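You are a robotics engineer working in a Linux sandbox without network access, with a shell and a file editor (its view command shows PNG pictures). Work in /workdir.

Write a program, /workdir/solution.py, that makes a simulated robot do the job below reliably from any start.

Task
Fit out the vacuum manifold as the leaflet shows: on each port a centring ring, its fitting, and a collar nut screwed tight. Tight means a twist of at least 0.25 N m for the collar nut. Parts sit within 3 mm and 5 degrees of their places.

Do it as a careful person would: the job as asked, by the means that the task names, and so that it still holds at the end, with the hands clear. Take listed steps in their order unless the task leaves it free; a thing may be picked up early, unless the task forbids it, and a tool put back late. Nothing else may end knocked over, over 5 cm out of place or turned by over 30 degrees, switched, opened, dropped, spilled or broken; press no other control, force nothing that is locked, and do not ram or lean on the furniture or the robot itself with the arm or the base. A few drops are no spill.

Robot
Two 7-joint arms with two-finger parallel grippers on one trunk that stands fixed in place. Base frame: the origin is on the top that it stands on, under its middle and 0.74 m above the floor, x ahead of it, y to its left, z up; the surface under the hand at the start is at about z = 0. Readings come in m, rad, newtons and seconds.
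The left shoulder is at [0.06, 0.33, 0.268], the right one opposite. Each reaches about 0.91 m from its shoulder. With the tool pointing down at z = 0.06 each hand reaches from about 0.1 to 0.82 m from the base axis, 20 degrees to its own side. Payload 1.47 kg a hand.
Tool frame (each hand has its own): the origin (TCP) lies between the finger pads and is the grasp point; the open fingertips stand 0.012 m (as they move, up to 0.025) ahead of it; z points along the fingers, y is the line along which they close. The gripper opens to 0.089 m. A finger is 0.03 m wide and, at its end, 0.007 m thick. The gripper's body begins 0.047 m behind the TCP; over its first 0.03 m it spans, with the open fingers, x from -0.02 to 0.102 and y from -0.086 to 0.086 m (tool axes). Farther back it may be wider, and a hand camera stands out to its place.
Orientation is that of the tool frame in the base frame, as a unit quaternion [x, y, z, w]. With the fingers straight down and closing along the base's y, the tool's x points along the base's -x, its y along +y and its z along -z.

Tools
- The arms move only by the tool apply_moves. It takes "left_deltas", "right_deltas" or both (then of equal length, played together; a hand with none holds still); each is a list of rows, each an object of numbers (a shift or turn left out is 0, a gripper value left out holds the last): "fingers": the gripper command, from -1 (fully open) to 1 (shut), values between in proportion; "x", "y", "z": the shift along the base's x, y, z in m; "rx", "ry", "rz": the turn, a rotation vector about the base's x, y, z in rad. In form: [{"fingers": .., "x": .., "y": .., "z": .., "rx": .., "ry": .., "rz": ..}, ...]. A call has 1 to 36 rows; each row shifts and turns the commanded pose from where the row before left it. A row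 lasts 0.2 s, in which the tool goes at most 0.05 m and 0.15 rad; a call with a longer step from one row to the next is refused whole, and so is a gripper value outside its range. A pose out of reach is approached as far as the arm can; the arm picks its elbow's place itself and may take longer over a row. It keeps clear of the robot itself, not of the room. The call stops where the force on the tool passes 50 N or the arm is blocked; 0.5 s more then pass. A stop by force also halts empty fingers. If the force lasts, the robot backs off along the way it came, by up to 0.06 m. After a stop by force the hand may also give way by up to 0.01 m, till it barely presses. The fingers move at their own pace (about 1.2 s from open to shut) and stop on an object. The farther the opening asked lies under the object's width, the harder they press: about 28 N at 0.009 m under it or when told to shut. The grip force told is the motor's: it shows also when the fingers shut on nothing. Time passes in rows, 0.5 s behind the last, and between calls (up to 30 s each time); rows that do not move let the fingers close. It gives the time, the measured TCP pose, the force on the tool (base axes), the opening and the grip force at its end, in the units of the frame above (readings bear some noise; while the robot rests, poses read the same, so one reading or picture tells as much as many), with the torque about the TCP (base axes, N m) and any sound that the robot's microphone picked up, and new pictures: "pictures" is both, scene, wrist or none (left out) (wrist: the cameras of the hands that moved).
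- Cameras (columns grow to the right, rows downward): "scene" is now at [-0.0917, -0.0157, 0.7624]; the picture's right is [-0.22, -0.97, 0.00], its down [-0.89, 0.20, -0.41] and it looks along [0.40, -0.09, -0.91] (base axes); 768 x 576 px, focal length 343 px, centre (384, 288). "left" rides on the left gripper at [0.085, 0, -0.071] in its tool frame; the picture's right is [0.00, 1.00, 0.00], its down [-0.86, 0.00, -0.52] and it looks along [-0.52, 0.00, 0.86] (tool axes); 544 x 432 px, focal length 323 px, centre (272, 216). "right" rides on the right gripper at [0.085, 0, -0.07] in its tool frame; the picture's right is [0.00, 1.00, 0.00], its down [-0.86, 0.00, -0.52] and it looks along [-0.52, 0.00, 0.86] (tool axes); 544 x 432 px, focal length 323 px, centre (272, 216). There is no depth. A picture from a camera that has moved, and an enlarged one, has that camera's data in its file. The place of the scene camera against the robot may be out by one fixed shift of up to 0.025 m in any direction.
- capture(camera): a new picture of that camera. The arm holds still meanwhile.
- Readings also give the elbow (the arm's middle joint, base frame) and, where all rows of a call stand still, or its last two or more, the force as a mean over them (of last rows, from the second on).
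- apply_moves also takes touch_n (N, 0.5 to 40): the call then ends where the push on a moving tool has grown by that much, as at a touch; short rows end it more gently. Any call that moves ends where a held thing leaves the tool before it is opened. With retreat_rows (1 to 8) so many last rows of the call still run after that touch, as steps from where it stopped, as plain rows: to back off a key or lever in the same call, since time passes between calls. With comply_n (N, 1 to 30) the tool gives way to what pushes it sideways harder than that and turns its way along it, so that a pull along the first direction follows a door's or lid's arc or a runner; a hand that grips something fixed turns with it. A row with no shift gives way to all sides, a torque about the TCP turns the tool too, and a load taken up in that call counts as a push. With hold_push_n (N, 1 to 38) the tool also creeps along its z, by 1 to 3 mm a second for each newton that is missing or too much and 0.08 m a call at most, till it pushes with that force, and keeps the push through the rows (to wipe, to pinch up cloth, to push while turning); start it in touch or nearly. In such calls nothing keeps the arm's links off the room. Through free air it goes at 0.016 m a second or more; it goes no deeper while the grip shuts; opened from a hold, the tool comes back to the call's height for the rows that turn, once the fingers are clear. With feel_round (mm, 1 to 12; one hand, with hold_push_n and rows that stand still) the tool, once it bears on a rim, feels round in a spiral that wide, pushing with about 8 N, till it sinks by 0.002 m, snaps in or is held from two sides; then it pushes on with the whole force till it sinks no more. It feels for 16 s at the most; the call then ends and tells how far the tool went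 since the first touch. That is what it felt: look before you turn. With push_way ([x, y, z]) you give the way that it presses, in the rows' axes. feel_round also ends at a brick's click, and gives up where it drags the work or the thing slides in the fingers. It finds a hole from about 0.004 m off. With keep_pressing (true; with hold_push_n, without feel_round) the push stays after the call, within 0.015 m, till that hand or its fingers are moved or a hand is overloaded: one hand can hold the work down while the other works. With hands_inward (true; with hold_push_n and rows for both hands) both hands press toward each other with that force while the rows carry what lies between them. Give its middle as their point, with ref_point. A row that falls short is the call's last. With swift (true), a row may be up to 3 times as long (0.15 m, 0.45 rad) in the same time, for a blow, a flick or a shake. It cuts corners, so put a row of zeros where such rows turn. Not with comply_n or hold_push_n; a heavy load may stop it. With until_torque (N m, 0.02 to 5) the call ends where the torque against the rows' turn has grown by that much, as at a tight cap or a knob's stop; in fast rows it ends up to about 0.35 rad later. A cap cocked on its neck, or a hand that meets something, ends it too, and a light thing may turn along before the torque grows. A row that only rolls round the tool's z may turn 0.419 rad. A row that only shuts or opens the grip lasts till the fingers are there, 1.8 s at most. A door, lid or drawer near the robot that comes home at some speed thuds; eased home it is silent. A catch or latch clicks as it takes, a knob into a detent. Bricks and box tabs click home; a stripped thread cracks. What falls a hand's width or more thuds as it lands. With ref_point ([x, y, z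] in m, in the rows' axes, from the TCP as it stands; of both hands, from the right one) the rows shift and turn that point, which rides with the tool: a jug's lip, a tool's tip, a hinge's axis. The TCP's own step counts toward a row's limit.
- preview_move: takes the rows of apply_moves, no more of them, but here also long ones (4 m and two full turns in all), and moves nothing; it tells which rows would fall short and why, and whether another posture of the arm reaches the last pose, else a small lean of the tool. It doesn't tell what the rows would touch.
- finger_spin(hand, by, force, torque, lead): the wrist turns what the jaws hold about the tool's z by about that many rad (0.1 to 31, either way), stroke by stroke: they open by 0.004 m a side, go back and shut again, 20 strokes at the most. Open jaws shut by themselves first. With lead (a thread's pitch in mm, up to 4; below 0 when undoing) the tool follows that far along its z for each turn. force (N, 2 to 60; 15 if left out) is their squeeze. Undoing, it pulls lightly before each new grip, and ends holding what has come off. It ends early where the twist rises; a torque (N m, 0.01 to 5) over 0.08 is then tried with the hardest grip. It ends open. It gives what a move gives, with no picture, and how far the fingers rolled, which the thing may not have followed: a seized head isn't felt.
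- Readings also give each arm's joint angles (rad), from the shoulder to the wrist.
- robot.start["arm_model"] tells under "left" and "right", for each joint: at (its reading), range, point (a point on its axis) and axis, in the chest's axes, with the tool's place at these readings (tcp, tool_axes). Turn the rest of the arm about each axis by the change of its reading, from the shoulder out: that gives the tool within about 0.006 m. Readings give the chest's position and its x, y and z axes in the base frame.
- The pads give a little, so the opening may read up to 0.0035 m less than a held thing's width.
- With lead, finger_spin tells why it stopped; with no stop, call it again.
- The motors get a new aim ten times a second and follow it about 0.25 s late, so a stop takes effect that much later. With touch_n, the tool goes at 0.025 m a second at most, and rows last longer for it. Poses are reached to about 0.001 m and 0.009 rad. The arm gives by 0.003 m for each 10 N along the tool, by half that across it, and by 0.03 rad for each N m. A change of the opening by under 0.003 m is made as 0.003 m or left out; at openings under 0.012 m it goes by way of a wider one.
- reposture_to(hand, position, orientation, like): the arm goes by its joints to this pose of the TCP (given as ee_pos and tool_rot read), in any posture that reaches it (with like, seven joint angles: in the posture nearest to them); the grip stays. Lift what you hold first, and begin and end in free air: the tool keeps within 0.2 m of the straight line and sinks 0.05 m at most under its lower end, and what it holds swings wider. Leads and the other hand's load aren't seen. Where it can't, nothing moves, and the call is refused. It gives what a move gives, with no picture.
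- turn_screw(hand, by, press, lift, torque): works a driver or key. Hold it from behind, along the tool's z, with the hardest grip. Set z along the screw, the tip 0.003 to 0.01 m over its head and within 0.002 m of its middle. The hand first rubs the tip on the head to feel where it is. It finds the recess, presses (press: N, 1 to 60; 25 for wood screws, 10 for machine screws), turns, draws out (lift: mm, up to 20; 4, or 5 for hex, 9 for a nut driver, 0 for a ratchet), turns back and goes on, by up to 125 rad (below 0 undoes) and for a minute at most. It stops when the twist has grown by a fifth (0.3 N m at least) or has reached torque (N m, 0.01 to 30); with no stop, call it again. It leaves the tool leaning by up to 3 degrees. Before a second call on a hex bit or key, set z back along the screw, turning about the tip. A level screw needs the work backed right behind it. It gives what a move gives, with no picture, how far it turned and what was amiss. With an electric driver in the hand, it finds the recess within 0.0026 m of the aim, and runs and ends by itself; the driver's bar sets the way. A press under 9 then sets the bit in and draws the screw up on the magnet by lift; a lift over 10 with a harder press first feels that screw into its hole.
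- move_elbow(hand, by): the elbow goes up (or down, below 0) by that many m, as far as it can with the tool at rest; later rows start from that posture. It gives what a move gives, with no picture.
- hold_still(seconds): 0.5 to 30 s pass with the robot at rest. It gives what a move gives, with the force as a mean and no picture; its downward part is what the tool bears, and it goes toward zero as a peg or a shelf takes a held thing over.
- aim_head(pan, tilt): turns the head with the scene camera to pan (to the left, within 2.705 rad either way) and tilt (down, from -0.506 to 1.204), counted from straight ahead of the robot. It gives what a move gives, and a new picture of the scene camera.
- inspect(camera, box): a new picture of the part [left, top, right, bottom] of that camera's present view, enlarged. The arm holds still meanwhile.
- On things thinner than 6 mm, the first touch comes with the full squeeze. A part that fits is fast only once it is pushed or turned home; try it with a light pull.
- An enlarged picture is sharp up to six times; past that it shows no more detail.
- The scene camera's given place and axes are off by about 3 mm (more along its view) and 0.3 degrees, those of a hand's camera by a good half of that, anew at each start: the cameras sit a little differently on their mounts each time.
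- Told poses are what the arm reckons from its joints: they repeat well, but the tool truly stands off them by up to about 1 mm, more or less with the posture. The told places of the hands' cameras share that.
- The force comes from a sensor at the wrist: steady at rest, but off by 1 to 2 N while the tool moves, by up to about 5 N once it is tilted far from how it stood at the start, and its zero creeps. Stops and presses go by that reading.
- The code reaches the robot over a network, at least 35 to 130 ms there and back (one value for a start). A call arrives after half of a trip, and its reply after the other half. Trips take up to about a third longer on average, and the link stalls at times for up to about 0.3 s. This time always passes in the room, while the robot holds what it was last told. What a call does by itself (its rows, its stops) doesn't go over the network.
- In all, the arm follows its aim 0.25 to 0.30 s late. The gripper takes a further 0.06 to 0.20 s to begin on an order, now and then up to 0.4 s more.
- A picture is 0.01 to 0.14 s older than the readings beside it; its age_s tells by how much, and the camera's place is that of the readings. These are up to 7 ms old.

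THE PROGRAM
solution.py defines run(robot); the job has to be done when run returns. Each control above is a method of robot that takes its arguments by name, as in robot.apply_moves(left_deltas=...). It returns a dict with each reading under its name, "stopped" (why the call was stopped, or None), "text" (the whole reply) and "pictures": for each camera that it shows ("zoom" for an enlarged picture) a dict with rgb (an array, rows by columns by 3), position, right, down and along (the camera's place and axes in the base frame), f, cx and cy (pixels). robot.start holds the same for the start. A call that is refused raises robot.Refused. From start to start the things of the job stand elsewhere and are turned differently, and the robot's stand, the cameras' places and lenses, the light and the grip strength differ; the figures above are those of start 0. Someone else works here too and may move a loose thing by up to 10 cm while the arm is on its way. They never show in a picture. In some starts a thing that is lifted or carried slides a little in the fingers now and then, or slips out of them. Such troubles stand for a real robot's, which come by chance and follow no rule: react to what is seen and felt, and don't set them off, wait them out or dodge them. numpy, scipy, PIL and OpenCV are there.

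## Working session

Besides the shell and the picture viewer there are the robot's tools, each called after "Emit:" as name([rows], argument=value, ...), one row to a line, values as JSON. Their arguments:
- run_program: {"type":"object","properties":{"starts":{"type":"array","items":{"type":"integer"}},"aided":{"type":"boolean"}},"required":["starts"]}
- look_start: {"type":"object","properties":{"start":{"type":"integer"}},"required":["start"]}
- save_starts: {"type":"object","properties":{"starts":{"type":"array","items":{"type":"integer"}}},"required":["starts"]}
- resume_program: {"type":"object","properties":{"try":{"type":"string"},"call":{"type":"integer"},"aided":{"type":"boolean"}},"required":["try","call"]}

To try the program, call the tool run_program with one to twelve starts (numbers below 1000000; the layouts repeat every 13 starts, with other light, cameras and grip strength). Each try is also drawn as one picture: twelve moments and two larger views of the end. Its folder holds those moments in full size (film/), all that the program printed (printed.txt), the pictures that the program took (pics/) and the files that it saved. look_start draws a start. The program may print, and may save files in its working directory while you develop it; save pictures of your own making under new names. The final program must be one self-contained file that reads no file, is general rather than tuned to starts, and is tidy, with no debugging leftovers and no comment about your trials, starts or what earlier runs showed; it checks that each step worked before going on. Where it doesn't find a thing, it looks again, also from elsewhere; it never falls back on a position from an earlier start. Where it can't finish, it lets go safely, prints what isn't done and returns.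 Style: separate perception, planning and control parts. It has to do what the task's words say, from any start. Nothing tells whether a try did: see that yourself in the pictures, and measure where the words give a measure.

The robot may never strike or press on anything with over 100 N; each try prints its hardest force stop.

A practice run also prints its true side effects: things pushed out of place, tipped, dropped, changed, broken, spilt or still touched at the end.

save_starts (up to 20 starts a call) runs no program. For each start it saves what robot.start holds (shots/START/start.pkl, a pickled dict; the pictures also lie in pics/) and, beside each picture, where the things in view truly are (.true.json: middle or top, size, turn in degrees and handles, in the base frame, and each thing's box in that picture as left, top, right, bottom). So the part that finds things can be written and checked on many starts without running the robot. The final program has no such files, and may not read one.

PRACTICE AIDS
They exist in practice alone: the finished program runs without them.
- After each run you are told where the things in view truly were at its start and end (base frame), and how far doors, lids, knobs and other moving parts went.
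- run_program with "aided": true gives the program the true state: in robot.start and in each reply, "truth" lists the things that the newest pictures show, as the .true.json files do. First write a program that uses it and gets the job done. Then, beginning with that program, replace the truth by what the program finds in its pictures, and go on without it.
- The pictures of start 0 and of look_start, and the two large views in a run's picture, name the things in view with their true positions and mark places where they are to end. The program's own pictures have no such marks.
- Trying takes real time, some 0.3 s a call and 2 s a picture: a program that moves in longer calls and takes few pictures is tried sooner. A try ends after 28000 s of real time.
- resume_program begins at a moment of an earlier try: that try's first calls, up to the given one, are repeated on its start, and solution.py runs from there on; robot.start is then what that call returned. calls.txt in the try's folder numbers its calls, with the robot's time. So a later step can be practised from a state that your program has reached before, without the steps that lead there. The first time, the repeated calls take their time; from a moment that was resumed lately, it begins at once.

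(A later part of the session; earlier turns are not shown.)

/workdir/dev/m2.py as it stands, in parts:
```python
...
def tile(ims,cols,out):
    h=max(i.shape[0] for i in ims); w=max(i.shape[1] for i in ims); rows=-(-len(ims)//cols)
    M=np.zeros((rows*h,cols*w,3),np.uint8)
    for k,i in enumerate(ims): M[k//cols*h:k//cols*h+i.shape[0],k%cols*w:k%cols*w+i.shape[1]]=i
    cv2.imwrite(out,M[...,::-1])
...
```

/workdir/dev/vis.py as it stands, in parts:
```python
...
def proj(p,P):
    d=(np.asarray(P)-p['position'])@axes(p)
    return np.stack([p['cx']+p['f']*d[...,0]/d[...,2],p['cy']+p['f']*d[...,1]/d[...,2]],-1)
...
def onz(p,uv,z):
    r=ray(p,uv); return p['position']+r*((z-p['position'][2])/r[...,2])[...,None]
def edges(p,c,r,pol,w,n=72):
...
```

```bash
cd /workdir; cat > dev/kin.py <<'EOF'
class Kin:
    def __init__(s,model,chest):
        s.at=np.array(model['at']); s.lo,s.hi=np.array(model['range']).T
        s.point=np.array(model['point'])+chest; s.axis=np.array(model['axis']); s.axis/=np.linalg.norm(s.axis,axis=1)[:,None]
        s.tcp=np.array(model['tcp'])+chest; s.tool=Rot.from_matrix(np.array(model['tool_axes']).T).as_matrix()
    def fk(s,q):
        T=Rot.from_rotvec(s.axis*(q-s.at)[:,None]).as_matrix()
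        R=np.eye(3); t=np.zeros(3); P=[];A=[]
        for i in range(7):
            P.append(R@s.point[i]+t); A.append(R@s.axis[i])
            t=t+R@(s.point[i]-T[i]@s.point[i]); R=R@T[i]
        return R@s.tcp+t,R@s.tool,np.array(P),np.array(A)
    def ik(s,p,Rt,q,n=60,hold=None):
        q=np.array(q,float)
        for k in range(n):
            x,R,P,A=s.fk(q); e=np.r_[p-x,0.3*Rot.from_matrix(Rt@R.T).as_rotvec()]
            if np.linalg.norm(e)<1e-4: return q
            J=np.r_[np.cross(A,x-P).T,0.3*A.T]
            if hold is not None: J[:,hold]=0
            d=J.T@np.linalg.solve(J@J.T+1e-4*np.eye(6),e); d*=min(1,0.4/abs(d).max())
            q=np.clip(q+d,s.lo,s.hi)
        return None
EOF
cat > dev/m3.py <<'EOF'
exec(open('dev/base.py').read()); exec(open('dev/kin.py').read())
np.set_printoptions(precision=3,suppress=True,linewidth=150)
for s in range(13):
    d=pickle.load(open(f'shots/{s}/start.pkl','rb')); print(s,d['left_joint angles'],d['right_joint angles'])
for h in('left','right'):
    k=Kin(d['arm_model'][h],np.array(d['chest position'])); x,R,P,A=k.fk(np.zeros(7)); print(h,x,R,np.c_[P,A],sep='\n')
    for s in range(0,13,3):
        e=pickle.load(open(f'shots/{s}/start.pkl','rb')); print(k.fk(np.array(e[h+'_joint angles']))[0]-e[h+'_ee_pos'])
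EOF
python3 dev/m3.py
```

```text
0 [0.613, -0.183, 0.072, 2.087, 0.016, 1.234, -2.464] [1.286, -0.764, -0.771, 2.286, -0.508, 1.471, -2.41]
1 [0.586, 0.337, 0.272, 1.438, -0.091, 1.379, -2.279] [-1.248, -0.26, -0.002, 2.159, 0.0, 1.243, 1.892]
2 [0.44, 0.182, 0.298, 1.623, -0.054, 1.346, -2.396] [-0.963, -0.522, 0.724, 2.246, 0.347, 1.319, 2.742]
3 [0.658, -0.283, -0.023, 2.091, -0.007, 1.333, -2.505] [1.368, -0.607, -0.785, 2.121, -0.417, 1.485, -2.424]
4 [0.567, -0.15, 0.136, 1.939, 0.021, 1.351, -2.443] [-0.927, -0.707, 0.503, 2.309, 0.318, 1.478, 2.581]
5 [0.461, 0.096, 0.201, 1.567, -0.019, 1.48, -2.478] [1.279, -0.962, -0.658, 2.192, -0.538, 1.765, -2.395]
6 [0.436, 0.183, 0.302, 1.667, -0.056, 1.3, -2.395] [-1.052, -0.572, 0.548, 2.227, 0.286, 1.424, 2.52]
7 [0.414, 0.014, 0.099, 1.862, -0.002, 1.265, -2.628] [1.119, -0.953, -0.595, 2.231, -0.485, 1.756, -2.489]
8 [0.721, -0.272, 0.113, 1.888, 0.031, 1.522, -2.313] [1.269, -0.962, -0.665, 2.213, -0.539, 1.745, -2.398]
9 [0.553, 0.187, 0.166, 1.393, -0.031, 1.564, -2.424] [-1.045, -0.588, 0.616, 2.224, 0.33, 1.426, 2.58]
10 [0.681, -0.312, -0.265, 2.14, -0.084, 1.306, -2.691] [1.421, -0.487, -0.85, 2.122, -0.367, 1.37, -2.431]
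11 [0.871, -0.318, -0.22, 2.073, -0.068, 1.379, -2.463] [-1.063, -0.412, 0.763, 2.077, 0.286, 1.379, 2.742]
12 [0.553, 0.202, 0.182, 1.395, -0.037, 1.548, -2.409] [-1.517, -0.25, -0.028, 1.871, -0.005, 1.518, 1.599]
left
[-0.041  0.33   1.15 ]
[[-1. -0.  0.]
 [ 0. -1.  0.]
 [ 0.  0.  1.]]
[[ 0.06   0.33   0.268  0.     0.    -1.   ]
 [ 0.06   0.33   0.268  0.     1.     0.   ]
 [ 0.06   0.33   0.561  0.    -0.    -1.   ]
 [ 0.113  0.33   0.561  0.     1.    -0.   ]
 [ 0.035  0.33   0.904 -0.    -0.    -1.   ]
 [ 0.035  0.33   0.904  0.     1.    -0.   ]
 [-0.041  0.33   1.001 -0.    -0.    -1.   ]]
[-0.    -0.001  0.   ]
[ 0. -0.  0.]
[-0. -0.  0.]
[-0.     0.    -0.001]
[ 0.  0. -0.]
right
[-0.041 -0.33   1.15 ]
[[-1.  0. -0.]
 [-0. -1. -0.]
 [-0. -0.  1.]]
[[ 0.06  -0.33   0.268  0.     0.     1.   ]
 [ 0.06  -0.33   0.268  0.     1.     0.   ]
 [ 0.06  -0.33   0.561 -0.     0.     1.   ]
 [ 0.113 -0.33   0.561  0.     1.    -0.   ]
 [ 0.035 -0.33   0.904 -0.     0.     1.   ]
 [ 0.035 -0.33   0.904 -0.     1.    -0.   ]
 [-0.041 -0.33   1.001 -0.    -0.     1.   ]]
[0.    0.    0.001]
[-0.  0. -0.]
[-0.    -0.    -0.001]
[-0. -0. -0.]
[ 0. -0.  0.]
```

Emit:
save_starts(starts=[13,14,15,16,17,18,19,20,21,22,23,24,25,26,27,28,29,30,31,32])

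```text
shots/13: start.pkl, pics/000_scene.true.json, pics/000_right.true.json, pics/000_left.true.json
shots/14: start.pkl, pics/000_scene.true.json, pics/000_right.true.json, pics/000_left.true.json
shots/15: start.pkl, pics/000_scene.true.json, pics/000_right.true.json, pics/000_left.true.json
shots/16: start.pkl, pics/000_scene.true.json, pics/000_right.true.json, pics/000_left.true.json
shots/17: start.pkl, pics/000_scene.true.json, pics/000_right.true.json, pics/000_left.true.json
shots/18: start.pkl, pics/000_scene.true.json, pics/000_right.true.json, pics/000_left.true.json
shots/19: start.pkl, pics/000_scene.true.json, pics/000_right.true.json, pics/000_left.true.json
shots/20: start.pkl, pics/000_scene.true.json, pics/000_right.true.json, pics/000_left.true.json
shots/21: start.pkl, pics/000_scene.true.json, pics/000_right.true.json, pics/000_left.true.json
shots/22: start.pkl, pics/000_scene.true.json, pics/000_right.true.json, pics/000_left.true.json
shots/23: start.pkl, pics/000_scene.true.json, pics/000_right.true.json, pics/000_left.true.json
shots/24: start.pkl, pics/000_scene.true.json, pics/000_right.true.json, pics/000_left.true.json
shots/25: start.pkl, pics/000_scene.true.json, pics/000_right.true.json, pics/000_left.true.json
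shots/26: start.pkl, pics/000_scene.true.json, pics/000_right.true.json, pics/000_left.true.json
shots/27: start.pkl, pics/000_scene.true.json, pics/000_right.true.json, pics/000_left.true.json
shots/28: start.pkl, pics/000_scene.true.json, pics/000_right.true.json, pics/000_left.true.json
shots/29: start.pkl, pics/000_scene.true.json, pics/000_right.true.json, pics/000_left.true.json
shots/30: start.pkl, pics/000_scene.true.json, pics/000_right.true.json, pics/000_left.true.json
shots/31: start.pkl, pics/000_scene.true.json, pics/000_right.true.json, pics/000_left.true.json
shots/32: start.pkl, pics/000_scene.true.json, pics/000_right.true.json, pics/000_left.true.json
```

```bash
cd /workdir; cat > dev/m4.py <<'EOF'
import sys,json; sys.path.insert(0,'dev')
from m2 import *
np.set_printoptions(precision=2,suppress=True,linewidth=150)
crops={}
stats=[]
for s in range(33):
    d=pickle.load(open(f'shots/{s}/start.pkl','rb'))
    for c,p in d['pictures'].items():
        bg=[]
        for t in json.load(open(f'shots/{s}/pics/000_{c}.true.json'))['things']:
            if t['name'] in('centring ring','collar nut','hose nozzle','vacuum sensor','vent plug'):
                u=proj(p,t['centre']); r=p['f']*0.04/((np.array(t['centre'])-p['position'])@p['along'])
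                M=np.array([[r/40,0,u[0]-r-.5],[0,r/40,u[1]-r-.5]])
                im=cv2.warpAffine(p['rgb'],M,(80,80),flags=cv2.WARP_INVERSE_MAP|cv2.INTER_CUBIC)
                if c!='scene': crops.setdefault(t['name'],[]).append(im)
                bg.append(np.median(im.reshape(-1,3),0))
        if len(bg)>1:
            m=np.median(bg,0); stats.append([*m,np.log(m[0]/m[2]),np.log(m[1]/np.sqrt(m[0]*m[2]))])
stats=np.array(stats); print(np.percentile(stats,[0,5,25,50,75,95,100],axis=0))
ims=[]
for k,v in crops.items():
    v=v[:44]; ims+=v+[v[0]*0]*(-len(v)%22)
tile(ims,22,'view/a.png')
EOF
python3 dev/m4.py
```

```text
[[  0.    0.    0.    nan   nan]
 [  0.    0.    0.    nan   nan]
 [  0.    0.    0.    nan   nan]
 [  0.    0.    0.    nan   nan]
 [ 66.   77.   84.5   nan   nan]
 [ 76.1  89.1 101.1   nan   nan]
 [ 95.  103.  109.    nan   nan]]/workdir/dev/m4.py:18: RuntimeWarning: invalid value encountered in scalar divide
  m=np.median(bg,0); stats.append([*m,np.log(m[0]/m[2]),np.log(m[1]/np.sqrt(m[0]*m[2]))])
```

View /workdir/view/a.png

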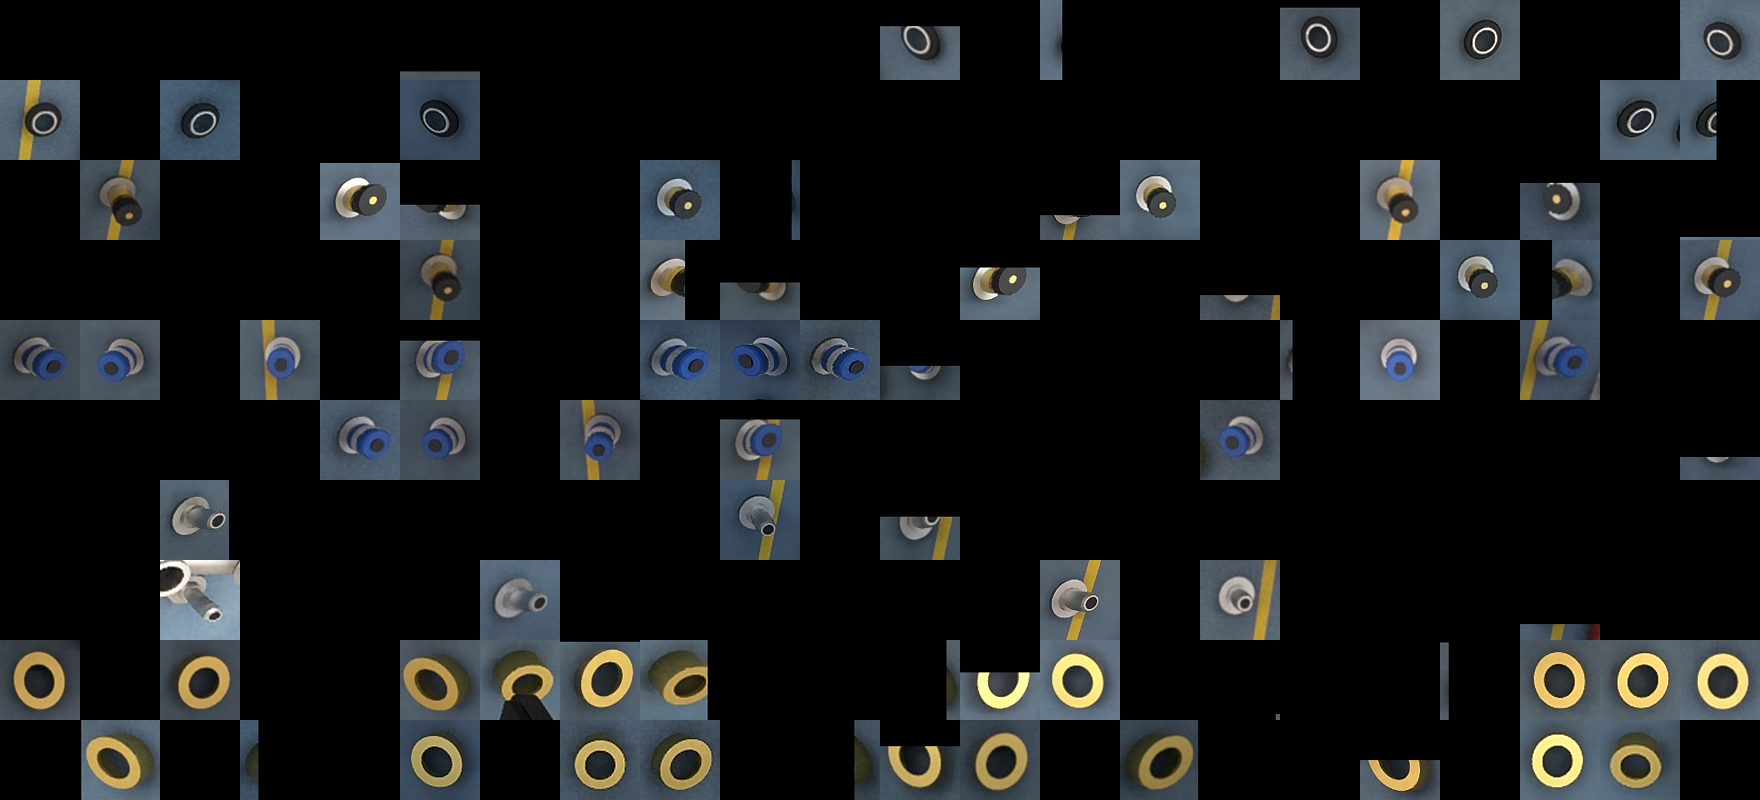

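```bash
cd /workdir; sed -i 's/bg.append(np.median(im.reshape(-1,3),0))/(im.min(2)>0).mean()>.95 and bg.append(np.median(im.reshape(-1,3),0))/' dev/m4.py; python3 dev/m4.py
cat > dev/m5.py <<'EOF'
import sys,json; sys.path.insert(0,'dev')
from m2 import *
np.set_printoptions(precision=2,suppress=True,linewidth=150)
L=pickle.load(open('runs/005_start0/log.pkl','rb'))
Z=[e['pic'] for e in L if e['kind']=='zoom' and e['cam']=='right']
def col(p,u,v,t):
    c=p['rgb'][v-2:v+3,u-2:u+3].reshape(-1,3).mean(0); l=np.log((c+4)/(t+4)); return c.round(), np.array([l.mean(),l[0]-l[2],l[1]-(l[0]+l[2])/2])
for p,pts in zip(Z,([(275,115),(275,245),(275,225),(275,170),(275,85)],[(195,165),(270,150),(270,185),(270,225),(210,310),(270,330),(270,92)],[(275,75),(275,135),(275,200),(275,275),(275,315)],[(205,170),(275,140),(275,220),(275,310)])):
    t=np.median(p['rgb'][20:100,20:120].reshape(-1,3),0); print('table',t)
    for q in pts: print('  ',q,*col(p,*q,t))
def circ(p,uv,z,r,pol,w=0.0012):
    c=onz(p,uv,z)
    for k in range(4):
        P=onz(p,edges(p,c,r,pol,w if k<2 else 0.0005),z)
        s=least_squares(lambda x:np.hypot(*(P[:,:2]-x[:2]).T)-x[2],[*c[:2],r],loss='cauchy',f_scale=1e-4); c[:2]=s.x[:2]; r=s.x[2]
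    print(z,s.x*1000,(abs(s.fun)<1e-4).mean())
print('ring');circ(Z[0],(275,196),.014,.01,1);circ(Z[0],(275,196),.014,.0115,-1,.0006);circ(Z[0],(275,176),.007,.018,1,.002)
print('sensor');circ(Z[1],(270,326),.052,.006,1);circ(Z[1],(270,175),.007,.018,-1);circ(Z[1],(270,305),.048,.013,1)
print('nut');circ(Z[2],(277,228),.026,.015,1);circ(Z[2],(277,228),.026,.0245,-1)
print('nozzle');circ(Z[3],(275,311),.048,.005,1);circ(Z[3],(275,311),.048,.0065,-1);circ(Z[3],(275,174),.007,.018,-1)
Z2=[e['pic'] for e in L if e['kind']=='zoom' and e['cam']=='left'][9:]
ims=[]
for p in Z2[::2]:
    im=cv2.resize(p['rgb'][40:360,130:420],None,fx=2,fy=2,interpolation=cv2.INTER_CUBIC); ims.append((255*(im/255.)**.6).astype(np.uint8)); print(p['f']/0.33/1000)
v=cv2.imread('runs/003_start0/pics/010_zoom.png')[100:520,180:600,::-1]; ims.append((255*(cv2.resize(v,(580,580))/255.)**.6).astype(np.uint8))
ims.append((255*(cv2.resize(Z[0]['rgb'][80:280,175:375],(580,580),interpolation=cv2.INTER_CUBIC)/255.)**.6).astype(np.uint8))
tile(ims,3,'view/a.png')
EOF
python3 dev/m5.py
```

```text
[[ 52.5   64.    73.5   -0.5   -0.  ]
 [ 56.88  69.    77.5   -0.41   0.  ]
 [ 66.    77.75  87.    -0.32   0.01]
 [ 72.75  84.5   96.    -0.26   0.02]
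 [ 78.12  91.38 103.25  -0.21   0.04]
 [ 96.62 108.5  118.62  -0.15   0.06]
 [124.   143.   151.    -0.11   0.07]]
table [62. 71. 80.]
   (275, 115) [28. 26. 26.] [-0.89  0.32 -0.05]
   (275, 245) [178. 167. 162.] [ 0.84  0.33 -0.02]
   (275, 225) [34. 39. 42.] [-0.58  0.05  0.01]
   (275, 170) [27. 29. 31.] [-0.81  0.12 -0.01]
   (275, 85) [34. 38. 42.] [-0.58  0.04 -0.  ]
table [55. 63. 70.]
   (195, 165) [108.  99.  92.] [ 0.44  0.38 -0.01]
   (270, 150) [22. 39. 74.] [-0.41 -0.88 -0.06]
   (270, 185) [95. 92. 87.] [ 0.36  0.31 -0.01]
   (270, 225) [18. 37. 73.] [-0.47 -1.   -0.01]
   (210, 310) [32. 45. 76.] [-0.25 -0.59 -0.1 ]
   (270, 330) [28. 27. 25.] [-0.77  0.34 -0.  ]
   (270, 92) [47. 54. 58.] [-0.15  0.03  0.01]
table [51. 58. 65.]
   (275, 75) [50. 48. 30.] [-0.3   0.68  0.19]
   (275, 135) [141. 112.  56.] [0.49 1.1  0.21]
   (275, 200) [15. 17. 20.] [-1.06  0.01 -0.01]
   (275, 275) [33. 31. 16.] [-0.75  0.85  0.26]
   (275, 315) [168. 135.  70.] [0.67 1.07 0.2 ]
table [62. 71. 79.]
   (205, 170) [164. 154. 148.] [ 0.76  0.33 -0.03]
   (275, 140) [129. 120. 112.] [ 0.52  0.36 -0.01]
   (275, 220) [55. 62. 68.] [-0.13  0.03  0.01]
   (275, 310) [25. 23. 23.] [-0.98  0.31 -0.05]
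ring
0.014 [142.56 -63.06   9.87] 0.9861111111111112
0.014 [142.58 -63.05  11.63] 1.0
0.007 [142.72 -62.91  18.61] 0.2916666666666667
sensor
0.052 [383.82 -66.04   6.13] 0.5833333333333334
0.007 [384.17 -65.74  17.99] 0.75
0.048 [383.63 -66.15  13.22] 0.4722222222222222
nut
0.026 [ 154.37 -182.87   14.91] 0.9722222222222222
0.026 [ 154.37 -182.86   24.21] 1.0
nozzle
0.048 [128.71  17.19   5.13] 1.0
0.048 [128.51  17.04   6.51] 1.0
0.007 [128.53  17.15  17.99] 0.8194444444444444
5.354545454545454
5.38060606060606
5.354545454545454
5.38060606060606
```

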